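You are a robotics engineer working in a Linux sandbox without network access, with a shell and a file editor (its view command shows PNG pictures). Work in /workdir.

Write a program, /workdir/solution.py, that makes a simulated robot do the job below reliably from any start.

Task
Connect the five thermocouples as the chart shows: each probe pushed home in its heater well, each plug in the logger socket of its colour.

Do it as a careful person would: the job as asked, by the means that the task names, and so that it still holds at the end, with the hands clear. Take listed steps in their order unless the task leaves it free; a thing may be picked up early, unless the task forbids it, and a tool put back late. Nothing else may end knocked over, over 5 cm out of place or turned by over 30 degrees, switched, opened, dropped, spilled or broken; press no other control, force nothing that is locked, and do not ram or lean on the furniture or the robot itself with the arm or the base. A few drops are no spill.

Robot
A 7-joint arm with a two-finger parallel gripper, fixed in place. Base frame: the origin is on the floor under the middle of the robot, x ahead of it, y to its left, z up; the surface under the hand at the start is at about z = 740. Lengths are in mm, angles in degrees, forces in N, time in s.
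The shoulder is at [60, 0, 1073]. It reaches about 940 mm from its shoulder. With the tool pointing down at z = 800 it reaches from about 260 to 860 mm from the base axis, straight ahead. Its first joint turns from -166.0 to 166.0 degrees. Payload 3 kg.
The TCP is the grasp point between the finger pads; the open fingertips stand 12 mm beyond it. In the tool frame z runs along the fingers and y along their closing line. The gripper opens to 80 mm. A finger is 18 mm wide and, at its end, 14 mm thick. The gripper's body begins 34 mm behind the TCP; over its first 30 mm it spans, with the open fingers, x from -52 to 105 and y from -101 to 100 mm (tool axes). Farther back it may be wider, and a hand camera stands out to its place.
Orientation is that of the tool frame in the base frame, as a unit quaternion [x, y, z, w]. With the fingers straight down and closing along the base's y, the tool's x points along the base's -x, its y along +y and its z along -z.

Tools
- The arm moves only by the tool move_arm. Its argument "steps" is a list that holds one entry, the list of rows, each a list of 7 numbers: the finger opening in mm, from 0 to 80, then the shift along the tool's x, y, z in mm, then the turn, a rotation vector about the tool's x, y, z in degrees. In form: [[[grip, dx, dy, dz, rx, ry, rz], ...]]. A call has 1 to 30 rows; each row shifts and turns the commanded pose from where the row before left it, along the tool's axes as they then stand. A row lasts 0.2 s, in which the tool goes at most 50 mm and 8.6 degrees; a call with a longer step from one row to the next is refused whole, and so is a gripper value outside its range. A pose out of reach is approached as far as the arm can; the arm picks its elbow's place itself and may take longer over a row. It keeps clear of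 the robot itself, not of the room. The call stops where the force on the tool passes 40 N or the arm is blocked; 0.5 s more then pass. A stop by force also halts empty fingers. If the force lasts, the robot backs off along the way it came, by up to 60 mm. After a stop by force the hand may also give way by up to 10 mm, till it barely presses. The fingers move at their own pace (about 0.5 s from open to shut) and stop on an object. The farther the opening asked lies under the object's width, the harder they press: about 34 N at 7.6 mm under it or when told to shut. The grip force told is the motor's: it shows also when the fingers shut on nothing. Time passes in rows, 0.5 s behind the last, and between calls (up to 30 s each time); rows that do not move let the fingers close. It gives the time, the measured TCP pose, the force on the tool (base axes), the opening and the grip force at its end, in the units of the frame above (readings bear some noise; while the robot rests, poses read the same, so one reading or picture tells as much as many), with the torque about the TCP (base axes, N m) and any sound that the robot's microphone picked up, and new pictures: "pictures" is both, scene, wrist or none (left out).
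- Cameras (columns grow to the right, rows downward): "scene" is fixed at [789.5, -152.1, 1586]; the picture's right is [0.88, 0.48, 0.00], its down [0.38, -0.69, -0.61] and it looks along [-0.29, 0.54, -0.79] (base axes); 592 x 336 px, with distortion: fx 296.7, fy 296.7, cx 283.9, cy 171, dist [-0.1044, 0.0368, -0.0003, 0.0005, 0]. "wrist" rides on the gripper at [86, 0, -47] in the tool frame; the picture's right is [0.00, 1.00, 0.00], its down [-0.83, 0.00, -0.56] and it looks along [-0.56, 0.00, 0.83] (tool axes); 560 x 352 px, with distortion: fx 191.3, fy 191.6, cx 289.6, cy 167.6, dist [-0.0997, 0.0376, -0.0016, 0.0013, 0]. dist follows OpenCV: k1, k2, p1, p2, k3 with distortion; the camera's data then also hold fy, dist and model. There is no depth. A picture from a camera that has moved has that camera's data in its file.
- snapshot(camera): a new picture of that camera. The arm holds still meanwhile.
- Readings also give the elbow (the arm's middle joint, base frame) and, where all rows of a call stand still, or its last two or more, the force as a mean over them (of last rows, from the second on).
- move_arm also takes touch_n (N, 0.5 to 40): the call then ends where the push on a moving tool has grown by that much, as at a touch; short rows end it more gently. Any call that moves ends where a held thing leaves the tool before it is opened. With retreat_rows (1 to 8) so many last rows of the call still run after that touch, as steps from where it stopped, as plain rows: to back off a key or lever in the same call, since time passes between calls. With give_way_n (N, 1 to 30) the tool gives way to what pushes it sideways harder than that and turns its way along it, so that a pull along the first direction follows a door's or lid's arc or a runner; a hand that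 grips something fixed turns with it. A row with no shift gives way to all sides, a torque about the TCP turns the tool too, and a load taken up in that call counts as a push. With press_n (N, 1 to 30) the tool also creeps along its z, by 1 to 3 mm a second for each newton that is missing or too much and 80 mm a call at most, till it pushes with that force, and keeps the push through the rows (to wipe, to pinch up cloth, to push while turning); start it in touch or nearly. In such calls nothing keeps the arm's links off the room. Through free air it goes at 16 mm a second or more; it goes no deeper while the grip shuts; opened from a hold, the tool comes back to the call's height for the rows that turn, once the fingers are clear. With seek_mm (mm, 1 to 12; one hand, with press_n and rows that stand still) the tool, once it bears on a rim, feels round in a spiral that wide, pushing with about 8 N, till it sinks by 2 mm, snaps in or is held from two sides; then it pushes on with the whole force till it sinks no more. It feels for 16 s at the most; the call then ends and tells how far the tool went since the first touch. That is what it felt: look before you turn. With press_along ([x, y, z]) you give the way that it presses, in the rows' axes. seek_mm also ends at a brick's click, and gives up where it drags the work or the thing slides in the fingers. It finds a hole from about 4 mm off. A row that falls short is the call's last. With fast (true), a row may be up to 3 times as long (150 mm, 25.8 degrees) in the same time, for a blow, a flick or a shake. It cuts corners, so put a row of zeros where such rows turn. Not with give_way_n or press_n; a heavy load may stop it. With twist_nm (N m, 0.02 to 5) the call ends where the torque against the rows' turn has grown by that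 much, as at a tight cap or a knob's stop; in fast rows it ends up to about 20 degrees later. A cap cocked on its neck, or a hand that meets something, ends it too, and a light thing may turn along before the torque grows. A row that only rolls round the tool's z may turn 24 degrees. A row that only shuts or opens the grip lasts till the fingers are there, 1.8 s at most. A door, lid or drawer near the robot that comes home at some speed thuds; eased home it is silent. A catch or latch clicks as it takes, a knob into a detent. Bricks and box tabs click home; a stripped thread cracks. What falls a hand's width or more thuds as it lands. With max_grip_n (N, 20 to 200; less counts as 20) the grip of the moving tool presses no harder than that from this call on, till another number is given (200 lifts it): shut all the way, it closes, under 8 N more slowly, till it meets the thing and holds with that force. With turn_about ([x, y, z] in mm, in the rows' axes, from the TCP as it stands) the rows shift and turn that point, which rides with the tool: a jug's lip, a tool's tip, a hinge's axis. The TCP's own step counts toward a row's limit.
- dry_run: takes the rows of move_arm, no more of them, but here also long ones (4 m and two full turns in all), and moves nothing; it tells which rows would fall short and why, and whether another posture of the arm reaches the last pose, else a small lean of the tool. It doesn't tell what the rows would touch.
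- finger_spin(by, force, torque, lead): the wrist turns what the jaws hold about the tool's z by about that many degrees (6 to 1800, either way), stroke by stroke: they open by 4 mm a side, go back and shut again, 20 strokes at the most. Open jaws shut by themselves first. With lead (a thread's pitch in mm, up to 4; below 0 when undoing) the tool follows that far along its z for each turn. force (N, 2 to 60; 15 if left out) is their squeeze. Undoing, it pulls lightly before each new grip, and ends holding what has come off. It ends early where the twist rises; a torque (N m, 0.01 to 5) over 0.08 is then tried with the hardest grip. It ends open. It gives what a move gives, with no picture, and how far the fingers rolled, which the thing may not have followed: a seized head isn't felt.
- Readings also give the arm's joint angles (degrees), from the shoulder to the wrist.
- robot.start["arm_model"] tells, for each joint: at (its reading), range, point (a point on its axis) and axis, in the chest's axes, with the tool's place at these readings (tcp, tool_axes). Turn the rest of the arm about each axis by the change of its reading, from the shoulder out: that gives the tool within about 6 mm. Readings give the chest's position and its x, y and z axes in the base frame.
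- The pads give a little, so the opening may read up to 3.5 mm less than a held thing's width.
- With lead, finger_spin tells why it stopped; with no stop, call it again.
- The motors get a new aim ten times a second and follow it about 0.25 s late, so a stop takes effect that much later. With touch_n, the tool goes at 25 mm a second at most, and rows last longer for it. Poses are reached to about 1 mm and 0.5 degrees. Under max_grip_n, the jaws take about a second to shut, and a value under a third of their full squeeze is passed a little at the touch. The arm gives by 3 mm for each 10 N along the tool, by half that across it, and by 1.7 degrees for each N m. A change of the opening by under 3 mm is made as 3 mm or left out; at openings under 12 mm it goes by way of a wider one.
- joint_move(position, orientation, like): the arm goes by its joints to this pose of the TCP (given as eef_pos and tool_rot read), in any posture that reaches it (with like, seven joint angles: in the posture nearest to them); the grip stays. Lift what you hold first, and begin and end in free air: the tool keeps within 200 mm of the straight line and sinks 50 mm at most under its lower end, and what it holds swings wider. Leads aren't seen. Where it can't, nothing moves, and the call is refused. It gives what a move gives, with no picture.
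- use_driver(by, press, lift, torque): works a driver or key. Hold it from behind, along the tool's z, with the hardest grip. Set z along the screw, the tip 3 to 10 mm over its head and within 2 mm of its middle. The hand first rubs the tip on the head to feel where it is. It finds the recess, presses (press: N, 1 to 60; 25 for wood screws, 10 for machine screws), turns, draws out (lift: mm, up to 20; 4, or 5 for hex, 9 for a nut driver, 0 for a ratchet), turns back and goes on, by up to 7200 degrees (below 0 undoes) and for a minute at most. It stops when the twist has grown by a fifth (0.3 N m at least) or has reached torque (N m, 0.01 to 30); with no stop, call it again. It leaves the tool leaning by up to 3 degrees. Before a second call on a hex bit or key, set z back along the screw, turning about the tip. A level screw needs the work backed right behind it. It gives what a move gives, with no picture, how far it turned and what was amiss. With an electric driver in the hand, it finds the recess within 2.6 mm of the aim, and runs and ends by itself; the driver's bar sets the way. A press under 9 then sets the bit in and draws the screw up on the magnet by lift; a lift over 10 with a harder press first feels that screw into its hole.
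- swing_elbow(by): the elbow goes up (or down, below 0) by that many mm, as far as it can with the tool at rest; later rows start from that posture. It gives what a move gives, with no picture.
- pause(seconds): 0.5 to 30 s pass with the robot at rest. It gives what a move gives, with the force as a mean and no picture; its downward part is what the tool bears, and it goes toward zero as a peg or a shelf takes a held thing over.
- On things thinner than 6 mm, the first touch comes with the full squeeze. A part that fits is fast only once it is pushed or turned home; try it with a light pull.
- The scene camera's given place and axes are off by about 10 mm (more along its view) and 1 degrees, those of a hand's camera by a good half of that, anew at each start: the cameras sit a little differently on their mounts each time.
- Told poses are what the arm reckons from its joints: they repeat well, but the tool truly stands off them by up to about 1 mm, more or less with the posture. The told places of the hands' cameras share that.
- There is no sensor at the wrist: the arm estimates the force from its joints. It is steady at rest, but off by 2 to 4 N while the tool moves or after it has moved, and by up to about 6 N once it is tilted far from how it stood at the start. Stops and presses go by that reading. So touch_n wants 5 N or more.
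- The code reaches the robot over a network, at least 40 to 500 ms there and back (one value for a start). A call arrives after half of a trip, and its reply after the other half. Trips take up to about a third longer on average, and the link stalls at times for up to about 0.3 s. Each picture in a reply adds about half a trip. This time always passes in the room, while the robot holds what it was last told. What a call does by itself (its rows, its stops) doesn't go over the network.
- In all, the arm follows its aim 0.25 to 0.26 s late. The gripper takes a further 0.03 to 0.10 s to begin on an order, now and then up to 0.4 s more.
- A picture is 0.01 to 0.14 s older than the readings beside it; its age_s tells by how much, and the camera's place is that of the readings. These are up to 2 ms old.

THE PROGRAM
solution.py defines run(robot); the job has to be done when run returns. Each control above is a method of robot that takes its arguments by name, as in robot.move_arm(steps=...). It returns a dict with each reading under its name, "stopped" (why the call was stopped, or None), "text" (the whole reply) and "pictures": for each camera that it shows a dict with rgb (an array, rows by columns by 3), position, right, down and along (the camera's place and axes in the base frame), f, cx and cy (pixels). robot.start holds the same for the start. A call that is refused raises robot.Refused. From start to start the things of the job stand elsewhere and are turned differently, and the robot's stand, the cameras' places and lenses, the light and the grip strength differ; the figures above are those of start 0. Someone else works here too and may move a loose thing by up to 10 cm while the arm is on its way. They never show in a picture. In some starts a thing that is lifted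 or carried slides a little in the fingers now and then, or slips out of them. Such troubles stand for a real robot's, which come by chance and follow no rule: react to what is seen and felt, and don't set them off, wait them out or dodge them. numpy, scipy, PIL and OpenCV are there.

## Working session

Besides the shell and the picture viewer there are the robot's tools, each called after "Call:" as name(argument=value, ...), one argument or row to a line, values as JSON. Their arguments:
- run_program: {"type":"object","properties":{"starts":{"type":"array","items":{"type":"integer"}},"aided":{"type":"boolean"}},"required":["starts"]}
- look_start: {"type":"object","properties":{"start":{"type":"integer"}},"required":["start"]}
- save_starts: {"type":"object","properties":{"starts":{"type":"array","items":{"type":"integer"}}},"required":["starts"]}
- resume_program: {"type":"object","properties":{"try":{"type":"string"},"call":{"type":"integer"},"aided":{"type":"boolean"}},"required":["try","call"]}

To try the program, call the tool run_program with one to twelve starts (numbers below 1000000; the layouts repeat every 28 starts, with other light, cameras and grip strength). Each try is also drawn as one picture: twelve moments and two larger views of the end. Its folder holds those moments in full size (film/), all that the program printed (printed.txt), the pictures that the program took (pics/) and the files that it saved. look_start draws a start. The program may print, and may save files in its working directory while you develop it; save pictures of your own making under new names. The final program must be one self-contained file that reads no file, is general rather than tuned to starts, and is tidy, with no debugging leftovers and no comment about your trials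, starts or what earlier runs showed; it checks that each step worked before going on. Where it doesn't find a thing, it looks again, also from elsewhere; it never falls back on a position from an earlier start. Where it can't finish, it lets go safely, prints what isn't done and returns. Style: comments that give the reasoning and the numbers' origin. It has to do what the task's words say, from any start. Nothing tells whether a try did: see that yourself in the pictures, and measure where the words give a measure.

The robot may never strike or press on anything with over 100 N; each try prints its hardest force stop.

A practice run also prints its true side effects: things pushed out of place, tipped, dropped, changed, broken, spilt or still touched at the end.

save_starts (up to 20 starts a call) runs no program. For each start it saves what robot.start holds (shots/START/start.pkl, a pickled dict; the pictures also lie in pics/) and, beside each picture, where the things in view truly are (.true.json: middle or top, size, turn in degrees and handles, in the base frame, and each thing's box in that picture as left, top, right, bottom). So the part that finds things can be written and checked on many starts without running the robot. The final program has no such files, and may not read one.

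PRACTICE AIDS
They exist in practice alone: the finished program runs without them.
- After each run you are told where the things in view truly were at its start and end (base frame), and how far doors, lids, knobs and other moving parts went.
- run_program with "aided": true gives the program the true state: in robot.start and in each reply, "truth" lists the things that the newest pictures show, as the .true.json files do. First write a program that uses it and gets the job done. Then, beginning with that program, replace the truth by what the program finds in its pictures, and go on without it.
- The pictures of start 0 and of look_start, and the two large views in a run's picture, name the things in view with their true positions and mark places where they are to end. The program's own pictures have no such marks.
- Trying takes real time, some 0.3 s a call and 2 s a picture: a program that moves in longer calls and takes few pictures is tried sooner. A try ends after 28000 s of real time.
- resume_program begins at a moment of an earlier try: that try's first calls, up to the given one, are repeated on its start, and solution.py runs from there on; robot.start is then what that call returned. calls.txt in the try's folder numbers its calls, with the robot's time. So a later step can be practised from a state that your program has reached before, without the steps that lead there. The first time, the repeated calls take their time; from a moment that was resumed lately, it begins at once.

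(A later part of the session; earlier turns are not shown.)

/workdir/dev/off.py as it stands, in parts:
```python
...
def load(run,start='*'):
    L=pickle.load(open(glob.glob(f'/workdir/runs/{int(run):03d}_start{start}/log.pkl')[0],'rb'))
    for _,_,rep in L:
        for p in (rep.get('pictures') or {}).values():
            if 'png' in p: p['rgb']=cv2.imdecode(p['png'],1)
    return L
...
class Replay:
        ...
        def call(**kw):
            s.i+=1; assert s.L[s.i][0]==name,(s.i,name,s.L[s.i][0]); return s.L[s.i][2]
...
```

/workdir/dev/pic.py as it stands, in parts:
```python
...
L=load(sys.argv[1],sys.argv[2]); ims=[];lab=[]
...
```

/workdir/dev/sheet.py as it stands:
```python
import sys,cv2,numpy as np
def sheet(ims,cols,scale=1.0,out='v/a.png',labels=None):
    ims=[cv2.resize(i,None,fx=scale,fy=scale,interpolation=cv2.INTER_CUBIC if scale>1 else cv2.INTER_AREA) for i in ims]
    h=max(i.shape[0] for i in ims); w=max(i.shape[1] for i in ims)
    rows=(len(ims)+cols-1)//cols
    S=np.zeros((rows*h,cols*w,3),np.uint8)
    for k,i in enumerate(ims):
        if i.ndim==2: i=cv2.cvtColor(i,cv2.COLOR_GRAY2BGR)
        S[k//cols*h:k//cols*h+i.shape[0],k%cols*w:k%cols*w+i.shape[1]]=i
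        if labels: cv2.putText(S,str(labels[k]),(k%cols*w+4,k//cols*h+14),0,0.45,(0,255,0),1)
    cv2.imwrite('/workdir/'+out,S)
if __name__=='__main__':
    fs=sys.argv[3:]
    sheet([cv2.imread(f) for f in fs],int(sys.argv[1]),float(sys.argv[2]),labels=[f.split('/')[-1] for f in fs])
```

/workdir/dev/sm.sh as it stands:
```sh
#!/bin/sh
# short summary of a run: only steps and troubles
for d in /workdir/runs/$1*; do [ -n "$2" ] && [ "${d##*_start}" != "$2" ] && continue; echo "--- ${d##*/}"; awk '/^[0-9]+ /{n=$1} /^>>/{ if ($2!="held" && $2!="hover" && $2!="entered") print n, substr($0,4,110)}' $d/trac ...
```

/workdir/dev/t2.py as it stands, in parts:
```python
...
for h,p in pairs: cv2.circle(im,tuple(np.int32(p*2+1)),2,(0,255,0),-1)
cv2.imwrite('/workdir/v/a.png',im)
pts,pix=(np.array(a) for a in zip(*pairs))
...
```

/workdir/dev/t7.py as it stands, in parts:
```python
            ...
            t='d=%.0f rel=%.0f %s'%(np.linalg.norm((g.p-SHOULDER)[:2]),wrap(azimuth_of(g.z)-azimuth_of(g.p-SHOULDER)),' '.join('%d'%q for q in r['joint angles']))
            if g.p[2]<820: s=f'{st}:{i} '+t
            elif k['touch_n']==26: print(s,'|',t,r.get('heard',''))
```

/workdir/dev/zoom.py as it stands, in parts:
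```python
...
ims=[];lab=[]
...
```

Call:
run_program(
  starts=[0,1,2,3,4,5,6,7,8,9,10,11],
  aided=true,
)

```text
start 0: the program ran to its end; ended at 865 s after 335 calls; force stops 0; side effects: none; picture: runs/014_start0/film.png
truly, at the start (base frame, mm): yellow thermocouple lead middle [704.0, 56.0, 742.0]; thermocouple plug middle [730.0, 189.0, 746.0], turned -20.0 degrees; thermocouple probe middle [773.0, 179.0, 747.0], turned -20.0 degrees; black thermocouple lead middle [280.0, 407.0, 742.0]; thermocouple plug middle [349.0, 525.0, 746.0], turned -21.0 degrees; thermocouple probe middle [310.0, 546.0, 747.0], turned -21.0 degrees; blue thermocouple lead middle [120.0, 615.0, 742.0]; thermocouple plug middle [231.0, 693.0, 746.0], turned -46.0 degrees; thermocouple probe middle [204.0, 728.0, 747.0], turned -46.0 degrees; purple thermocouple lead middle [586.0, 265.0, 742.0]; thermocouple plug middle [706.0, 335.0, 746.0], turned -83.0 degrees; thermocouple probe middle [716.0, 292.0, 747.0], turned -83.0 degrees; orange thermocouple lead middle [155.0, 481.0, 742.0]; thermocouple plug middle [254.0, 575.0, 746.0], turned -37.0 degrees; thermocouple probe middle [222.0, 605.0, 747.0], turned -37.0 degrees
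truly, at the end (base frame, mm): yellow thermocouple lead middle [497.0, 383.0, 813.0]; thermocouple plug middle [396.0, 430.0, 776.0], turned -43.0 degrees; thermocouple probe middle [597.0, 439.0, 837.0], turned 131.0 degrees; black thermocouple lead middle [171.0, 411.0, 735.0]; thermocouple plug middle [271.0, 452.0, 746.0], turned -39.0 degrees; thermocouple probe middle [291.0, 518.0, 747.0], turned -47.0 degrees; blue thermocouple lead middle [477.0, 414.0, 813.0]; thermocouple plug middle [462.0, 364.0, 776.0], turned -46.0 degrees; thermocouple probe middle [627.0, 410.0, 837.0], turned 137.0 degrees; purple thermocouple lead middle [486.0, 388.0, 821.0]; thermocouple plug middle [496.0, 331.0, 776.0], turned -45.0 degrees; thermocouple probe middle [538.0, 499.0, 837.0], turned 75.0 degrees; orange thermocouple lead middle [516.0, 404.0, 824.0]; thermocouple plug middle [529.0, 298.0, 776.0], turned -45.0 degrees; thermocouple probe middle [568.0, 469.0, 840.0], turned 162.0 degrees
>> seated 8 real 1579

start 1: the program ran to its end; ended at 1123 s after 440 calls; force stops 0; side effects: none; picture: runs/014_start1/film.png
truly, at the start (base frame, mm): yellow thermocouple lead middle [569.0, 83.0, 742.0]; thermocouple plug middle [610.0, 213.0, 746.0], turned -27.0 degrees; thermocouple probe middle [652.0, 198.0, 747.0], turned -27.0 degrees; black thermocouple lead middle [151.0, 481.0, 741.0]; thermocouple plug middle [271.0, 547.0, 746.0], turned -52.0 degrees; thermocouple probe middle [247.0, 585.0, 747.0], turned -52.0 degrees; blue thermocouple lead middle [99.0, 676.0, 742.0]; thermocouple plug middle [200.0, 766.0, 746.0], turned -39.0 degrees; thermocouple probe middle [169.0, 798.0, 747.0], turned -39.0 degrees; purple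 thermocouple lead middle [533.0, 274.0, 742.0]; thermocouple plug middle [623.0, 376.0, 746.0], turned -50.0 degrees; thermocouple probe middle [655.0, 345.0, 747.0], turned -50.0 degrees; orange thermocouple lead middle [246.0, 667.0, 742.0]; thermocouple plug middle [339.0, 769.0, 746.0], turned -29.0 degrees; thermocouple probe middle [303.0, 795.0, 747.0], turned -29.0 degrees
truly, at the end (base frame, mm): yellow thermocouple lead middle [430.0, 456.0, 818.0]; thermocouple plug middle [325.0, 501.0, 776.0], turned -45.0 degrees; thermocouple probe middle [527.0, 510.0, 837.0], turned 76.0 degrees; black thermocouple lead middle [354.0, 565.0, 798.0]; thermocouple plug middle [359.0, 468.0, 776.0], turned -45.0 degrees; thermocouple probe middle [438.0, 599.0, 837.0], turned 136.0 degrees; blue thermocouple lead middle [450.0, 476.0, 824.0]; thermocouple plug middle [392.0, 434.0, 776.0], turned -45.0 degrees; thermocouple probe middle [557.0, 480.0, 837.0], turned 139.0 degrees; purple thermocouple lead middle [380.0, 500.0, 829.0]; thermocouple plug middle [425.0, 401.0, 776.0], turned -45.0 degrees; thermocouple probe middle [467.0, 569.0, 837.0], turned -165.0 degrees; orange thermocouple lead middle [442.0, 470.0, 821.0]; thermocouple plug middle [458.0, 368.0, 776.0], turned -45.0 degrees; thermocouple probe middle [497.0, 539.0, 840.0], turned 129.0 degrees
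>> seated 10 real 1881

start 2: the program ran to its end; ended at 987 s after 323 calls; force stops 0; side effects: none; picture: runs/014_start2/film.png
truly, at the start (base frame, mm): yellow thermocouple lead middle [776.0, 121.0, 742.0]; thermocouple plug middle [821.0, 250.0, 746.0], turned -29.0 degrees; thermocouple probe middle [862.0, 233.0, 747.0], turned -29.0 degrees; black thermocouple lead middle [350.0, 470.0, 742.0]; thermocouple plug middle [462.0, 549.0, 746.0], turned -46.0 degrees; thermocouple probe middle [434.0, 584.0, 747.0], turned -46.0 degrees; blue thermocouple lead middle [139.0, 640.0, 742.0]; thermocouple plug middle [271.0, 675.0, 746.0], turned -66.0 degrees; thermocouple probe middle [258.0, 717.0, 747.0], turned -66.0 degrees; purple thermocouple lead middle [681.0, 254.0, 742.0]; thermocouple plug middle [782.0, 345.0, 746.0], turned -57.0 degrees; thermocouple probe middle [810.0, 311.0, 747.0], turned -57.0 degrees; orange thermocouple lead middle [286.0, 629.0, 742.0]; thermocouple plug middle [420.0, 649.0, 746.0], turned -75.0 degrees; thermocouple probe middle [414.0, 693.0, 747.0], turned -75.0 degrees
truly, at the end (base frame, mm): yellow thermocouple lead middle [570.0, 385.0, 810.0]; thermocouple plug middle [467.0, 431.0, 776.0], turned -45.0 degrees; thermocouple probe middle [668.0, 439.0, 837.0], turned 106.0 degrees; black thermocouple lead middle [344.0, 399.0, 742.0]; thermocouple plug middle [438.0, 452.0, 746.0], turned -19.0 degrees; thermocouple probe middle [411.0, 546.0, 747.0], turned -19.0 degrees; blue thermocouple lead middle [597.0, 402.0, 829.0]; thermocouple plug middle [533.0, 364.0, 776.0], turned -45.0 degrees; thermocouple probe middle [698.0, 410.0, 837.0], turned 137.0 degrees; purple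 thermocouple lead middle [544.0, 193.0, 743.0]; thermocouple plug middle [599.0, 279.0, 746.0], turned -75.0 degrees; thermocouple probe middle [660.0, 278.0, 747.0], turned -71.0 degrees; orange thermocouple lead middle [570.0, 400.0, 812.0]; thermocouple plug middle [600.0, 297.0, 776.0], turned -45.0 degrees; thermocouple probe middle [639.0, 469.0, 837.0], turned 137.0 degrees
>> seated 6 real 1579

start 3: the program ran to its end; ended at 1118 s after 369 calls; force stops 1, the hardest at 40 N; side effects: none; picture: runs/014_start3/film.png
truly, at the start (base frame, mm): yellow thermocouple lead middle [821.0, 126.0, 742.0]; thermocouple plug middle [870.0, 254.0, 746.0], turned -30.0 degrees; thermocouple probe middle [910.0, 236.0, 747.0], turned -30.0 degrees; black thermocouple lead middle [352.0, 429.0, 742.0]; thermocouple plug middle [454.0, 520.0, 746.0], turned -39.0 degrees; thermocouple probe middle [423.0, 552.0, 747.0], turned -39.0 degrees; blue thermocouple lead middle [394.0, 699.0, 742.0]; thermocouple plug middle [529.0, 719.0, 746.0], turned -72.0 degrees; thermocouple probe middle [521.0, 762.0, 747.0], turned -72.0 degrees; purple thermocouple lead middle [634.0, 228.0, 742.0]; thermocouple plug middle [745.0, 308.0, 746.0], turned -64.0 degrees; thermocouple probe middle [769.0, 270.0, 747.0], turned -64.0 degrees; orange thermocouple lead middle [204.0, 548.0, 740.0]; thermocouple plug middle [335.0, 587.0, 746.0], turned -64.0 degrees; thermocouple probe middle [320.0, 629.0, 747.0], turned -64.0 degrees
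truly, at the end (base frame, mm): yellow thermocouple lead middle [607.0, 417.0, 818.0]; thermocouple plug middle [503.0, 465.0, 776.0], turned -45.0 degrees; thermocouple probe middle [704.0, 474.0, 837.0], turned 135.0 degrees; black thermocouple lead middle [549.0, 511.0, 821.0]; thermocouple plug middle [536.0, 432.0, 776.0], turned -45.0 degrees; thermocouple probe middle [614.0, 564.0, 837.0], turned 138.0 degrees; blue thermocouple lead middle [617.0, 467.0, 825.0]; thermocouple plug middle [569.0, 399.0, 776.0], turned -45.0 degrees; thermocouple probe middle [733.0, 445.0, 837.0], turned 139.0 degrees; purple thermocouple lead middle [572.0, 467.0, 823.0]; thermocouple plug middle [602.0, 366.0, 776.0], turned -45.0 degrees; thermocouple probe middle [644.0, 534.0, 837.0], turned 136.0 degrees; orange thermocouple lead middle [598.0, 431.0, 817.0]; thermocouple plug middle [635.0, 333.0, 776.0], turned -45.0 degrees; thermocouple probe middle [674.0, 504.0, 840.0], turned 78.0 degrees
>> seated 10 real 1753

start 4: the program ran to its end; ended at 978 s after 343 calls; force stops 0; side effects: none; picture: runs/014_start4/film.png
truly, at the start (base frame, mm): yellow thermocouple lead middle [834.0, 134.0, 742.0]; thermocouple plug middle [828.0, 270.0, 746.0], turned -7.0 degrees; thermocouple probe middle [872.0, 270.0, 747.0], turned -7.0 degrees; black thermocouple lead middle [364.0, 590.0, 742.0]; thermocouple plug middle [483.0, 656.0, 746.0], turned -52.0 degrees; thermocouple probe middle [460.0, 694.0, 747.0], turned -52.0 degrees; blue thermocouple lead middle [183.0, 630.0, 743.0]; thermocouple plug middle [282.0, 723.0, 746.0], turned -41.0 degrees; thermocouple probe middle [251.0, 755.0, 747.0], turned -37.0 degrees; purple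 thermocouple lead middle [522.0, 159.0, 740.0]; thermocouple plug middle [624.0, 249.0, 746.0], turned -58.0 degrees; thermocouple probe middle [652.0, 215.0, 747.0], turned -58.0 degrees; orange thermocouple lead middle [211.0, 583.0, 743.0]; thermocouple plug middle [336.0, 644.0, 746.0], turned -57.0 degrees; thermocouple probe middle [311.0, 677.0, 747.0], turned -53.0 degrees
truly, at the end (base frame, mm): yellow thermocouple lead middle [527.0, 418.0, 812.0]; thermocouple plug middle [431.0, 466.0, 776.0], turned -45.0 degrees; thermocouple probe middle [633.0, 475.0, 837.0], turned 138.0 degrees; black thermocouple lead middle [219.0, 504.0, 742.0]; thermocouple plug middle [348.0, 526.0, 746.0], turned -65.0 degrees; thermocouple probe middle [352.0, 555.0, 747.0], turned -70.0 degrees; blue thermocouple lead middle [541.0, 408.0, 811.0]; thermocouple plug middle [498.0, 399.0, 776.0], turned -45.0 degrees; thermocouple probe middle [662.0, 445.0, 837.0], turned 114.0 degrees; purple thermocouple lead middle [505.0, 470.0, 823.0]; thermocouple plug middle [531.0, 366.0, 776.0], turned -45.0 degrees; thermocouple probe middle [573.0, 534.0, 837.0], turned 135.0 degrees; orange thermocouple lead middle [443.0, 342.0, 772.0]; thermocouple plug middle [564.0, 333.0, 776.0], turned -45.0 degrees; thermocouple probe middle [419.0, 474.0, 747.0], turned -168.0 degrees
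>> seated 7 real 1608

start 5: the program ran to its end; ended at 1125 s after 375 calls; force stops 0; side effects: none; picture: runs/014_start5/film.png
truly, at the start (base frame, mm): yellow thermocouple lead middle [575.0, 83.0, 742.0]; thermocouple plug middle [687.0, 160.0, 746.0], turned -64.0 degrees; thermocouple probe middle [711.0, 123.0, 747.0], turned -64.0 degrees; black thermocouple lead middle [302.0, 444.0, 742.0]; thermocouple plug middle [394.0, 545.0, 746.0], turned -33.0 degrees; thermocouple probe middle [360.0, 573.0, 747.0], turned -33.0 degrees; blue thermocouple lead middle [119.0, 630.0, 742.0]; thermocouple plug middle [237.0, 698.0, 746.0], turned -51.0 degrees; thermocouple probe middle [214.0, 735.0, 747.0], turned -51.0 degrees; purple thermocouple lead middle [451.0, 83.0, 739.0]; thermocouple plug middle [540.0, 186.0, 746.0], turned -50.0 degrees; thermocouple probe middle [573.0, 156.0, 747.0], turned -50.0 degrees; orange thermocouple lead middle [122.0, 468.0, 742.0]; thermocouple plug middle [240.0, 537.0, 746.0], turned -51.0 degrees; thermocouple probe middle [216.0, 574.0, 747.0], turned -51.0 degrees
truly, at the end (base frame, mm): yellow thermocouple lead middle [460.0, 345.0, 813.0]; thermocouple plug middle [361.0, 395.0, 776.0], turned -45.0 degrees; thermocouple probe middle [562.0, 404.0, 837.0], turned 133.0 degrees; black thermocouple lead middle [409.0, 444.0, 820.0]; thermocouple plug middle [394.0, 362.0, 776.0], turned -45.0 degrees; thermocouple probe middle [473.0, 493.0, 837.0], turned 138.0 degrees; blue thermocouple lead middle [487.0, 371.0, 826.0]; thermocouple plug middle [428.0, 328.0, 776.0], turned -45.0 degrees; thermocouple probe middle [592.0, 374.0, 837.0], turned 131.0 degrees; purple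 thermocouple lead middle [438.0, 357.0, 825.0]; thermocouple plug middle [461.0, 295.0, 776.0], turned -45.0 degrees; thermocouple probe middle [503.0, 463.0, 837.0], turned 125.0 degrees; orange thermocouple lead middle [455.0, 362.0, 818.0]; thermocouple plug middle [494.0, 262.0, 776.0], turned -45.0 degrees; thermocouple probe middle [532.0, 433.0, 837.0], turned 108.0 degrees
>> seated 10 real 1716

start 6: the program ran to its end; ended at 1168 s after 345 calls; force stops 23, the hardest at 66 N; side effects: none; picture: runs/014_start6/film.png
truly, at the start (base frame, mm): yellow thermocouple lead middle [710.0, 232.0, 742.0]; thermocouple plug middle [806.0, 332.0, 746.0], turned -58.0 degrees; thermocouple probe middle [833.0, 297.0, 747.0], turned -58.0 degrees; black thermocouple lead middle [256.0, 401.0, 742.0]; thermocouple plug middle [340.0, 510.0, 746.0], turned -29.0 degrees; thermocouple probe middle [304.0, 535.0, 747.0], turned -29.0 degrees; blue thermocouple lead middle [215.0, 701.0, 742.0]; thermocouple plug middle [335.0, 766.0, 746.0], turned -53.0 degrees; thermocouple probe middle [312.0, 804.0, 747.0], turned -53.0 degrees; purple thermocouple lead middle [581.0, 162.0, 742.0]; thermocouple plug middle [638.0, 286.0, 746.0], turned -34.0 degrees; thermocouple probe middle [677.0, 266.0, 747.0], turned -34.0 degrees; orange thermocouple lead middle [306.0, 594.0, 742.0]; thermocouple plug middle [435.0, 638.0, 746.0], turned -62.0 degrees; thermocouple probe middle [419.0, 679.0, 747.0], turned -62.0 degrees
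truly, at the end (base frame, mm): yellow thermocouple lead middle [478.0, 284.0, 749.0]; thermocouple plug middle [396.0, 430.0, 776.0], turned -45.0 degrees; thermocouple probe middle [700.0, 231.0, 747.0], turned -105.0 degrees; black thermocouple lead middle [159.0, 404.0, 728.0]; thermocouple plug middle [290.0, 382.0, 746.0], turned -112.0 degrees; thermocouple probe middle [291.0, 410.0, 747.0], turned -89.0 degrees; blue thermocouple lead middle [410.0, 376.0, 808.0]; thermocouple plug middle [462.0, 364.0, 776.0], turned -46.0 degrees; thermocouple probe middle [365.0, 505.0, 747.0], turned 166.0 degrees; purple thermocouple lead middle [514.0, 64.0, 734.0]; thermocouple plug middle [548.0, 183.0, 746.0], turned -4.0 degrees; thermocouple probe middle [584.0, 191.0, 747.0], turned -32.0 degrees; orange thermocouple lead middle [484.0, 387.0, 820.0]; thermocouple plug middle [529.0, 297.0, 776.0], turned -45.0 degrees; thermocouple probe middle [568.0, 469.0, 837.0], turned 130.0 degrees
>> seated 4 real 1798

start 7: the program ran to its end; ended at 1222 s after 449 calls; force stops 0; side effects: none; picture: runs/014_start7/film.png
truly, at the start (base frame, mm): yellow thermocouple lead middle [627.0, 31.0, 744.0]; thermocouple plug middle [731.0, 118.0, 746.0], turned -58.0 degrees; thermocouple probe middle [760.0, 84.0, 747.0], turned -60.0 degrees; black thermocouple lead middle [280.0, 425.0, 743.0]; thermocouple plug middle [400.0, 490.0, 746.0], turned -53.0 degrees; thermocouple probe middle [377.0, 528.0, 747.0], turned -50.0 degrees; blue thermocouple lead middle [301.0, 618.0, 742.0]; thermocouple plug middle [428.0, 674.0, 746.0], turned -43.0 degrees; thermocouple probe middle [400.0, 708.0, 747.0], turned -43.0 degrees; purple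 thermocouple lead middle [594.0, 27.0, 744.0]; thermocouple plug middle [604.0, 161.0, 746.0], turned -17.0 degrees; thermocouple probe middle [649.0, 158.0, 747.0], turned -15.0 degrees; orange thermocouple lead middle [234.0, 447.0, 743.0]; thermocouple plug middle [320.0, 554.0, 746.0], turned -33.0 degrees; thermocouple probe middle [283.0, 578.0, 747.0], turned -26.0 degrees
truly, at the end (base frame, mm): yellow thermocouple lead middle [493.0, 318.0, 814.0]; thermocouple plug middle [396.0, 359.0, 776.0], turned -45.0 degrees; thermocouple probe middle [597.0, 368.0, 837.0], turned 132.0 degrees; black thermocouple lead middle [221.0, 343.0, 750.0]; thermocouple plug middle [429.0, 327.0, 776.0], turned -47.0 degrees; thermocouple probe middle [142.0, 495.0, 747.0], turned -36.0 degrees; blue thermocouple lead middle [443.0, 341.0, 800.0]; thermocouple plug middle [462.0, 293.0, 776.0], turned -47.0 degrees; thermocouple probe middle [537.0, 284.0, 807.0], turned -54.0 degrees; purple thermocouple lead middle [470.0, 362.0, 825.0]; thermocouple plug middle [496.0, 260.0, 776.0], turned -45.0 degrees; thermocouple probe middle [538.0, 428.0, 837.0], turned 105.0 degrees; orange thermocouple lead middle [67.0, 435.0, 730.0]; thermocouple plug middle [123.0, 514.0, 747.0], turned -12.0 degrees; thermocouple probe middle [143.0, 578.0, 747.0], turned -34.0 degrees
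>> seated 6 real 1677

start 8: the program ran to its end; ended at 1577 s after 513 calls; force stops 0; side effects: tc orange plug on the floor; tc orange probe on the floor; picture: runs/014_start8/film.png
truly, at the start (base frame, mm): yellow thermocouple lead middle [579.0, 107.0, 742.0]; thermocouple plug middle [600.0, 242.0, 746.0], turned -18.0 degrees; thermocouple probe middle [643.0, 233.0, 747.0], turned -18.0 degrees; black thermocouple lead middle [152.0, 487.0, 742.0]; thermocouple plug middle [262.0, 573.0, 746.0], turned -56.0 degrees; thermocouple probe middle [228.0, 599.0, 747.0], turned -44.0 degrees; blue thermocouple lead middle [283.0, 725.0, 747.0]; thermocouple plug middle [391.0, 787.0, 746.0], turned -10.0 degrees; thermocouple probe middle [349.0, 799.0, 747.0], turned -10.0 degrees; purple thermocouple lead middle [586.0, 294.0, 742.0]; thermocouple plug middle [662.0, 405.0, 746.0], turned -39.0 degrees; thermocouple probe middle [699.0, 381.0, 747.0], turned -39.0 degrees; orange thermocouple lead middle [149.0, 608.0, 742.0]; thermocouple plug middle [246.0, 703.0, 746.0], turned -38.0 degrees; thermocouple probe middle [214.0, 734.0, 747.0], turned -36.0 degrees
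truly, at the end (base frame, mm): yellow thermocouple lead middle [424.0, 458.0, 817.0]; thermocouple plug middle [325.0, 501.0, 776.0], turned -45.0 degrees; thermocouple probe middle [527.0, 510.0, 837.0], turned 138.0 degrees; black thermocouple lead middle [250.0, 362.0, 660.0]; thermocouple plug middle [359.0, 468.0, 776.0], turned -45.0 degrees; thermocouple probe middle [228.0, 346.0, 426.0], turned 88.0 degrees; blue thermocouple lead middle [433.0, 493.0, 834.0]; thermocouple plug middle [392.0, 435.0, 776.0], turned -45.0 degrees; thermocouple probe middle [556.0, 480.0, 837.0], turned -89.0 degrees; purple thermocouple lead middle [392.0, 501.0, 827.0]; thermocouple plug middle [425.0, 402.0, 776.0], turned -45.0 degrees; thermocouple probe middle [467.0, 570.0, 837.0], turned 137.0 degrees; orange thermocouple lead middle [158.0, 557.0, 3.0]; thermocouple plug middle [13.0, 456.0, 6.0], turned 134.0 degrees; thermocouple probe middle [166.0, 444.0, 7.0], turned 134.0 degrees
>> seated 7 real 2199

start 9: the program ran to its end; ended at 777 s after 281 calls; force stops 0; side effects: none; picture: runs/014_start9/film.png
truly, at the start (base frame, mm): yellow thermocouple lead middle [746.0, 220.0, 742.0]; thermocouple plug middle [824.0, 332.0, 746.0], turned -69.0 degrees; thermocouple probe middle [845.0, 292.0, 747.0], turned -69.0 degrees; black thermocouple lead middle [355.0, 281.0, 742.0]; thermocouple plug middle [402.0, 409.0, 746.0], turned -11.0 degrees; thermocouple probe middle [360.0, 423.0, 747.0], turned -11.0 degrees; blue thermocouple lead middle [167.0, 551.0, 742.0]; thermocouple plug middle [263.0, 648.0, 746.0], turned -35.0 degrees; thermocouple probe middle [230.0, 678.0, 747.0], turned -35.0 degrees; purple thermocouple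 lead middle [572.0, 167.0, 742.0]; thermocouple plug middle [688.0, 239.0, 746.0], turned -67.0 degrees; thermocouple probe middle [710.0, 201.0, 747.0], turned -67.0 degrees; orange thermocouple lead middle [376.0, 580.0, 742.0]; thermocouple plug middle [458.0, 689.0, 746.0], turned -28.0 degrees; thermocouple probe middle [422.0, 714.0, 747.0], turned -28.0 degrees
truly, at the end (base frame, mm): yellow thermocouple lead middle [554.0, 372.0, 825.0]; thermocouple plug middle [432.0, 395.0, 776.0], turned -45.0 degrees; thermocouple probe middle [633.0, 404.0, 840.0], turned 136.0 degrees; black thermocouple lead middle [284.0, 295.0, 735.0]; thermocouple plug middle [368.0, 388.0, 746.0], turned -41.0 degrees; thermocouple probe middle [356.0, 423.0, 747.0], turned -28.0 degrees; blue thermocouple lead middle [536.0, 356.0, 815.0]; thermocouple plug middle [498.0, 328.0, 776.0], turned -45.0 degrees; thermocouple probe middle [663.0, 374.0, 837.0], turned 141.0 degrees; purple thermocouple lead middle [525.0, 40.0, 732.0]; thermocouple plug middle [600.0, 148.0, 746.0], turned -36.0 degrees; thermocouple probe middle [622.0, 140.0, 747.0], turned -42.0 degrees; orange thermocouple lead middle [533.0, 360.0, 812.0]; thermocouple plug middle [564.0, 262.0, 776.0], turned -45.0 degrees; thermocouple probe middle [603.0, 433.0, 837.0], turned 135.0 degrees
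>> seated 6 real 1283

start 10: the program ran to its end; ended at 1273 s after 452 calls; force stops 0; side effects: none; picture: runs/014_start10/film.png
truly, at the start (base frame, mm): yellow thermocouple lead middle [822.0, 17.0, 742.0]; thermocouple plug middle [833.0, 153.0, 746.0], turned -14.0 degrees; thermocouple probe middle [877.0, 148.0, 747.0], turned -14.0 degrees; black thermocouple lead middle [413.0, 431.0, 742.0]; thermocouple plug middle [507.0, 531.0, 746.0], turned -34.0 degrees; thermocouple probe middle [473.0, 559.0, 747.0], turned -34.0 degrees; blue thermocouple lead middle [256.0, 581.0, 742.0]; thermocouple plug middle [343.0, 686.0, 746.0], turned -31.0 degrees; thermocouple probe middle [308.0, 712.0, 747.0], turned -31.0 degrees; purple thermocouple lead middle [667.0, 172.0, 742.0]; thermocouple plug middle [777.0, 253.0, 746.0], turned -63.0 degrees; thermocouple probe middle [801.0, 216.0, 747.0], turned -63.0 degrees; orange thermocouple lead middle [301.0, 518.0, 742.0]; thermocouple plug middle [421.0, 583.0, 746.0], turned -53.0 degrees; thermocouple probe middle [398.0, 621.0, 747.0], turned -53.0 degrees
truly, at the end (base frame, mm): yellow thermocouple lead middle [642.0, 386.0, 811.0]; thermocouple plug middle [538.0, 430.0, 776.0], turned -45.0 degrees; thermocouple probe middle [739.0, 439.0, 837.0], turned 102.0 degrees; black thermocouple lead middle [582.0, 477.0, 818.0]; thermocouple plug middle [571.0, 397.0, 776.0], turned -45.0 degrees; thermocouple probe middle [650.0, 528.0, 837.0], turned 163.0 degrees; blue thermocouple lead middle [664.0, 407.0, 825.0]; thermocouple plug middle [604.0, 364.0, 776.0], turned -45.0 degrees; thermocouple probe middle [769.0, 410.0, 837.0], turned 138.0 degrees; purple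 thermocouple lead middle [701.0, 369.0, 825.0]; thermocouple plug middle [637.0, 331.0, 776.0], turned -45.0 degrees; thermocouple probe middle [680.0, 499.0, 837.0], turned 136.0 degrees; orange thermocouple lead middle [632.0, 396.0, 812.0]; thermocouple plug middle [670.0, 298.0, 776.0], turned -45.0 degrees; thermocouple probe middle [709.0, 469.0, 837.0], turned 77.0 degrees
>> seated 10 real 2010

start 11: the program ran to its end; ended at 1038 s after 336 calls; force stops 0; side effects: none; picture: runs/014_start11/film.png
truly, at the start (base frame, mm): yellow thermocouple lead middle [565.0, 130.0, 742.0]; thermocouple plug middle [659.0, 229.0, 746.0], turned -53.0 degrees; thermocouple probe middle [690.0, 198.0, 747.0], turned -53.0 degrees; black thermocouple lead middle [256.0, 416.0, 742.0]; thermocouple plug middle [304.0, 544.0, 746.0], turned -12.0 degrees; thermocouple probe middle [262.0, 557.0, 747.0], turned -12.0 degrees; blue thermocouple lead middle [47.0, 613.0, 742.0]; thermocouple plug middle [159.0, 692.0, 746.0], turned -46.0 degrees; thermocouple probe middle [132.0, 727.0, 747.0], turned -46.0 degrees; purple thermocouple lead middle [517.0, 262.0, 742.0]; thermocouple plug middle [628.0, 342.0, 746.0], turned -64.0 degrees; thermocouple probe middle [652.0, 304.0, 747.0], turned -64.0 degrees; orange thermocouple lead middle [274.0, 621.0, 742.0]; thermocouple plug middle [402.0, 671.0, 746.0], turned -55.0 degrees; thermocouple probe middle [381.0, 710.0, 747.0], turned -55.0 degrees
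truly, at the end (base frame, mm): yellow thermocouple lead middle [460.0, 421.0, 813.0]; thermocouple plug middle [361.0, 466.0, 776.0], turned -45.0 degrees; thermocouple probe middle [562.0, 475.0, 837.0], turned 106.0 degrees; black thermocouple lead middle [389.0, 530.0, 803.0]; thermocouple plug middle [394.0, 432.0, 776.0], turned -45.0 degrees; thermocouple probe middle [473.0, 564.0, 837.0], turned 139.0 degrees; blue thermocouple lead middle [484.0, 440.0, 826.0]; thermocouple plug middle [427.0, 399.0, 776.0], turned -45.0 degrees; thermocouple probe middle [592.0, 445.0, 837.0], turned 143.0 degrees; purple thermocouple lead middle [480.0, 93.0, 733.0]; thermocouple plug middle [519.0, 217.0, 746.0], turned -18.0 degrees; thermocouple probe middle [552.0, 215.0, 747.0], turned -34.0 degrees; orange thermocouple lead middle [200.0, 572.0, 744.0]; thermocouple plug middle [317.0, 598.0, 747.0], turned -98.0 degrees; thermocouple probe middle [322.0, 645.0, 747.0], turned -51.0 degrees
>> seated 6 real 1504
```

```bash
cd /workdir; for s in 0 2 9 11; do dev/sm.sh 014 $s; done
```

```text
--- 014_start0
21 == purple plug [136 -191 7] -38 0.89 free 200.0 T[0 -1 0] t90
22 tow [-65 -116 12] [-30 -52 0]
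33 == purple plug [120 -188 7] -21 0.88 free 200.0 T[-1 -2 -1] t90
34 tow [-103 -165 12] [-193 52 0]
46 == black plug [18 193 7] 24 0.85 free 200.0 T[-1 -2 0] t90
47 tow [-82 147 12] [-71 71 0]
58 == black plug [-40 213 7] 4 0.57 free 200.0 T[0 -2 0] t90
59 tow [-109 206 12] [50 -87 0]
70 == purple plug [-77 -143 7] -25 0.9 free 200.0 T[0 -1 0] t90
81 pushed -0.8 [-1.3 -1.3 0.3] snap
86 == black plug [5 148 7] 20 0.81 free 200.0 T[-1 -1 0] t90
87 tow [-51 130 12] [-50 87 0]
100 == orange plug [-14 296 7] 7 0.91 free 200.0 T[-1 -2 -1] t90
135 pushed 0.6 [5.9 -0.5 -0.9] 
136 pushed -1.2 [-4 0.1 2.6] snap
141 == yellow plug [51 -315 7] 25 0.91 free 200.0 T[-2 0 -1] t90
152 pushed -1.7 [-2.1 -0.8 0.5] snap
157 == blue plug [53 396 7] -1 0.89 free 200.0 T[-1 -2 -1] t90
192 pushed -1.1 [-0.8 1.1 -0.5] snap
199 == black plug [-27 230 6] 1 0.58 free 200.0 T[-13 -3 20] t90
199 black plug: there is no way to take it
204 == black plug [-28 230 9] 3 0.57 free 200.0 T[-11 -4 20] t90
204 black plug: there is no way to take it
209 == black plug [-52 219 12] -115 0.54 free 102.0 T[-2 18 -6] t90
209 black plug: there is no way to take it
214 == black plug [-39 211 7] 5 0.49 free 65.0 T[-1 -2 0] t90
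215 tow [-128 203 12] [-60 0 0]
226 == yellow probe [10 -264 7] -62 0.92 free 200.0 T[1 0 0] t90
239 pushed 2.0 [-3.2 -1.8 3.5] snap
249 == blue probe [-5 361 7] 53 0.93 free 200.0 T[-2 -1 0] t90
262 pushed -0.4 [-1.7 -1.3 2.9] snap
267 == purple probe [-117 -200 7] -25 0.92 free 200.0 T[0 -1 0] t90
280 pushed 0.2 [-5.1 -2.3 2.3] snap
287 == orange probe [-75 253 7] 48 0.92 free 200.0 T[-1 -1 0] t88
288 tow [-127 175 12] [-58 -16 0]
299 == orange probe [-126 232 11] 41 0.91 free 200.0 T[-1 -1 0] t84
301 shift [-120 120 7] 0.0
314 == orange probe [-124 120 7] 43 0.92 free 200.0 T[-2 -1 0] t90
327 pushed 0.4 [-4.8 -2.1 4 ] snap
335 seated 8
--- 014_start2
21 == black plug [64 181 6] 0 0.8 free 200.0 T[1 0 0] t90
22 tow [-85 183 12] [-60 104 0]
33 == black plug [-11 226 6] -26 0.61 free 200.0 T[0 1 0] t90
34 tow [-84 257 12] [-21 -77 0]
45 == purple plug [146 -189 6] -12 0.89 free 200.0 T[0 0 0] t90
46 tow [-48 -146 12] [0 60 0]
58 == purple plug [114 -185 6] -15 0.88 free 200.0 T[0 0 -1] t90
59 tow [-68 -112 12] [-30 -52 0]
72 == orange plug [107 283 6] -30 0.91 free 200.0 T[-1 0 -1] t90
83 pushed -0.1 [-3.5 -2.5 -6.4] snap
88 == yellow plug [107 -286 6] 17 0.9 free 200.0 T[0 1 -1] t90
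99 pushed -1.9 [-1.7 -1.6 -0.3] snap
110 == blue plug [20 406 6] -22 0.89 free 200.0 T[-1 1 -1] t90
121 pushed -1.3 [-3.3 1.9 -3 ] snap
126 == purple plug [99 -181 6] -6 0.89 free 200.0 T[-1 0 -1] t90
126 purple plug: there is no way to take it
131 == purple plug [99 -181 6] -7 0.89 free 138.0 T[0 0 -1] t90
132 tow [-116 -169 12] [-0 -200 0]
144 == purple plug [32 -209 6] 50 0.69 free 200.0 T[1 1 -1] t90
144 purple plug: there is no way to take it
152 == black plug [-24 181 6] 4 0.71 free 47.0 T[1 1 0] t90
153 tow [-93 182 12] [-16 58 0]
167 == purple plug [32 -209 6] 51 0.71 free 90.0 T[1 1 -1] t90
168 tow [-19 -270 12] [-116 31 0]
179 == purple plug [-65 -205 6] 22 0.76 free 85.0 T[0 0 0] t90
180 tow [-138 -237 12] [70 121 0]
191 == black plug [-48 200 6] -18 0.65 free 11.0 T[0 0 0] t90
192 tow [-132 230 12] [36 -135 0]
203 == black plug [-21 128 6] 26 0.77 free 200.0 T[0 0 0] t90
203 black plug: there is no way to take it
208 == black plug [-20 128 6] 26 0.71 free 200.0 T[0 0 0] t90
208 black plug: there is no way to take it
213 == black plug [-20 128 6] 26 0.75 free 200.0 T[0 0 0] t90
213 black plug: there is no way to take it
218 == blue probe [-68 196 7] 45 0.88 free 200.0 T[1 0 1] t85
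222 shift [-100 240 7] 0.0
235 == blue probe [-100 240 7] 46 0.93 free 200.0 T[0 0 0] t90
248 pushed -0.1 [-2.9 0.2 -4.3] snap
253 == yellow probe [-32 -150 7] -63 0.93 free 200.0 T[0 0 0] t88
254 tow [-111 -58 12] [-104 -60 0]
265 == yellow probe [-125 -161 7] -50 0.89 free 200.0 T[-2 0 1] t86
278 pushed 0.4 [-18.5 -0.6 -5.7] snap
283 == orange probe [18 250 7] 61 0.93 free 200.0 T[0 0 0] t89
287 shift [-100 240 7] 0.0
302 == orange probe [-100 239 7] 62 0.92 free 200.0 T[0 0 0] t90
315 pushed -0.4 [0.3 -0.9 -2.1] snap
323 seated 6
--- 014_start9
21 == black plug [-26 123 7] 33 0.76 free 200.0 T[0 0 0] t90
22 tow [-100 73 12] [-57 57 0]
33 == black plug [-65 135 7] 4 0.56 free 200.0 T[0 0 0] t90
37 black plug: the fingers did not get all the way down
42 == purple plug [55 -196 7] -21 0.82 free 200.0 T[0 0 -1] t90
43 tow [-110 -126 12] [-139 -80 0]
55 == purple plug [-71 -201 7] 9 0.6 free 200.0 T[0 1 -1] t90
55 purple plug: there is no way to take it
60 == yellow plug [217 -228 7] -25 0.85 free 200.0 T[-1 1 -1] t90
72 pushed -1.2 [-0.6 0.6 -1.3] snap
77 == black plug [-65 135 7] 4 0.57 free 200.0 T[0 -1 0] t90
81 black plug: the fingers did not get all the way down
86 == orange plug [213 281 7] 17 0.85 free 200.0 T[0 1 -1] t90
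98 pushed -0.4 [-1.5 1.2 -2.3] snap
103 == purple plug [-72 -200 7] 10 0.59 free 200.0 T[0 0 -1] t90
103 purple plug: there is no way to take it
108 == black plug [-65 134 7] 3 0.53 free 200.0 T[0 0 0] t90
112 black plug: the fingers did not get all the way down
119 == blue plug [46 392 7] 10 0.82 free 200.0 T[-1 0 -1] t90
130 pushed -1.0 [-4.4 -1 -0.4] snap
135 == purple plug [-72 -200 7] 9 0.59 free 200.0 T[0 1 -1] t90
135 purple plug: there is no way to take it
143 == purple plug [-72 -200 7] 9 0.6 free 200.0 T[0 1 -1] t90
143 purple plug: there is no way to take it
148 == purple plug [-72 -200 7] 10 0.6 free 200.0 T[0 1 -1] t90
148 purple plug: there is no way to take it
153 == purple plug [-72 -200 7] 10 0.59 free 200.0 T[0 0 -1] t90
153 purple plug: there is no way to take it
158 == black plug [-65 134 7] 3 0.53 free 86.0 T[0 0 0] t90
162 black plug: the fingers did not get all the way down
167 == black plug [-66 134 7] 2 0.52 free 85.0 T[0 0 -2] t90
171 black plug: the fingers did not get all the way down
176 == black plug [-65 134 7] 3 0.52 free 86.0 T[0 0 0] t90
180 black plug: the fingers did not get all the way down
185 == blue probe [1 360 7] 65 0.87 free 200.0 T[1 0 0] t90
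198 pushed 0.0 [-1.8 -0.3 -1.6] snap
203 == orange probe [101 235 7] 51 0.88 free 200.0 T[0 0 0] t90
207 shift [-80 260 7] 15.0
220 == orange probe [-80 259 7] 68 0.88 free 200.0 T[0 0 0] t90
233 pushed -0.3 [-1.6 -0.1 -3.5] snap
238 == yellow probe [118 -220 7] -50 0.88 free 200.0 T[0 0 0] t90
242 shift [-80 -140 7] 30.0
255 == yellow probe [-79 -140 7] -54 0.87 free 200.0 T[0 1 0] t90
268 pushed 4.7 [-2.8 1.9 -2.9] 
269 pushed 1.7 [-28.4 -0.5 -7.8] snap
281 seated 6
--- 014_start11
21 == purple plug [85 -182 7] -18 0.86 free 200.0 T[0 -1 -1] t90
22 tow [-103 -118 12] [-156 -90 0]
34 == purple plug [-63 -187 7] 14 0.77 free 200.0 T[-2 0 -1] t90
35 tow [-171 -205 12] [-0 -60 0]
48 == black plug [-1 187 7] 33 0.83 free 200.0 T[0 -1 0] t90
49 tow [-84 132 12] [-50 87 0]
60 == black plug [-37 207 7] -7 0.58 free 200.0 T[0 0 0] t90
64 black plug: the fingers did not get all the way down
69 == orange plug [159 210 7] -10 0.89 free 200.0 T[-1 -1 -1] t90
70 tow [15 248 12] [36 135 0]
73 orange plug: the fingers did not get all the way down
78 == orange plug [159 210 7] -10 0.89 free 200.0 T[0 -1 -1] t90
79 tow [15 249 12] [36 135 0]
82 orange plug: the fingers did not get all the way down
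87 == yellow plug [28 -283 7] -8 0.89 free 200.0 T[-1 -2 -1] t90
98 pushed -1.2 [-1.8 -2.5 1.4] snap
108 == orange plug [159 210 7] -11 0.89 free 200.0 T[0 -1 -1] t90
109 tow [14 249 12] [36 135 0]
112 orange plug: the fingers did not get all the way down
117 == blue plug [2 397 7] 0 0.85 free 200.0 T[-1 -1 0] t90
128 pushed -1.2 [-3.6 -2.8 1 ] snap
138 == orange plug [159 210 7] -10 0.89 free 200.0 T[0 -1 -1] t90
139 tow [15 248 12] [36 135 0]
142 orange plug: the fingers did not get all the way down
147 == orange plug [159 210 7] -10 0.89 free 200.0 T[0 0 -1] t90
148 tow [15 249 12] [36 135 0]
151 orange plug: the fingers did not get all the way down
156 == orange plug [159 210 7] -10 0.89 free 200.0 T[0 -1 -1] t90
157 tow [34 242 12] [-0 120 0]
168 == orange plug [114 264 7] -62 0.68 free 200.0 T[1 -1 0] t89
169 tow [91 308 12] [-87 -50 0]
180 == black plug [-37 208 7] -5 0.58 free 140.0 T[0 -2 0] t90
181 tow [-106 210 12] [-60 -0 0]
192 == black plug [-94 210 7] 8 0.65 free 93.0 T[0 -1 0] t90
203 pushed -0.8 [-0.7 -0.1 1.2] snap
208 == purple plug [-79 -195 7] 27 0.65 free 52.0 T[-3 0 -1] t90
208 purple plug: there is no way to take it
213 == purple plug [-79 -195 7] 27 0.63 free 53.0 T[-3 0 -1] t90
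213 purple plug: there is no way to take it
218 == purple plug [-79 -195 7] 26 0.64 free 53.0 T[-3 0 -1] t90
218 purple plug: there is no way to take it
223 == purple plug [-79 -195 7] 27 0.64 free 53.0 T[-3 0 -1] t90
223 purple plug: there is no way to take it
228 == purple plug [-79 -195 7] 26 0.63 free 53.0 T[-3 0 -1] t90
228 purple plug: there is no way to take it
242 == blue probe [-98 320 7] 70 0.9 free 200.0 T[0 0 1] t85
246 shift [-60 360 7] 0.0
259 == black probe [-51 233 7] 6 0.89 free 200.0 T[1 -1 0] t90
273 pushed -0.6 [-0.2 -2.3 0.6] snap
280 == blue probe [-56 353 7] 77 0.9 free 200.0 T[-1 0 0] t88
293 pushed -0.7 [-0.3 -3.3 1.5] snap
298 == yellow probe [-42 -289 7] -44 0.89 free 200.0 T[0 -1 0] t90
302 shift [-120 -120 7] 15.0
315 == yellow probe [-119 -120 7] -30 0.91 free 200.0 T[0 -1 0] t90
328 pushed -0.7 [-2.3 -3.3 -0.7] snap
336 seated 6
```

```bash
cd /workdir/dev; cat pic.py zoom.py; cat > mp.py <<'E'
from off import *
# mp.py RUN COLS SCALE start:call[s] ...
run,cols,k=sys.argv[1],int(sys.argv[2]),float(sys.argv[3]); ims=[]; Ls={}
for a in sys.argv[4:]:
    st,c=a.split(':'); L=Ls.get(st) or Ls.setdefault(st,pickle.load(open(glob.glob(f'/workdir/runs/{int(run):03d}_start{st}/log.pkl')[0],'rb')))
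    cam='scene' if c.endswith('s') else 'wrist'; i=int(c.rstrip('s'))
    while not (L[i][2].get('pictures') or {}).get(cam): i-=1
    im=cv2.imdecode(L[i][2]['pictures'][cam]['png'],1)[...,::-1].copy(); im=cv2.resize(im,(int(560*k),int(352*k)),interpolation=cv2.INTER_CUBIC)
    cv2.putText(im,f'{st}:{i}',(4,16),0,.55,(0,0,255),2); ims.append(im)
    if len(Ls)>2: Ls={st:L}
while len(ims)%cols: ims.append(ims[0]*0)
cv2.imwrite('/workdir/v/a.png',np.vstack([np.hstack(ims[i:i+cols]) for i in range(0,len(ims),cols)]))
E
python3 mp.py 14 3 1 0:21 0:46 0:58 9:21 9:33 9:55 11:21 11:34 11:60 2:21 2:33 2:126
```

```text
# pic.py RUN START COLS SCALE call[s|w] ... : sheet of logged pictures
from off import *
L=load(sys.argv[1],sys.argv[2]); ims=[];lab=[]
for a in sys.argv[5:]:
    cam='scene' if a[-1]=='s' else 'wrist'; n=int(a.rstrip('sw'))
    while cam not in (L[n][2].get('pictures') or {}): n-=1
    ims.append(bgr(L[n][2]['pictures'][cam]['rgb'])); lab.append(n)
sheet(ims,int(sys.argv[3]),float(sys.argv[4]),labels=lab)
# zoom.py RUN start:call:u:v ... : three survey views + evidence around a place
from off import *
ims=[];lab=[]
for a in sys.argv[2:]:
    st,c,u,v=map(int,a.split(':')); L,b,sc,room,here,p=state(int(sys.argv[1]),st,c)
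    for s,f in [(s,lambda s:draw(s,room.loose.values(),[],3)) for s in sc.sights]+[(sc.sights[1],lambda s:cv2.resize(bgr(s.view.rgb),None,fx=3,fy=3,interpolation=cv2.INTER_CUBIC))]+[(s,lambda s:cv2.resize(paint(s),None,fx=3,fy=3)) for s in sc.sights[1:]]:
        x,y=s.view.pixels(b.logger.at(u,v,6))*3
        ims.append(cv2.getRectSubPix(f(s),(240,200),(float(x),float(y)))); lab.append(a if s is sc.sights[0] else '')
sheet(ims,6,1,labels=lab)
```

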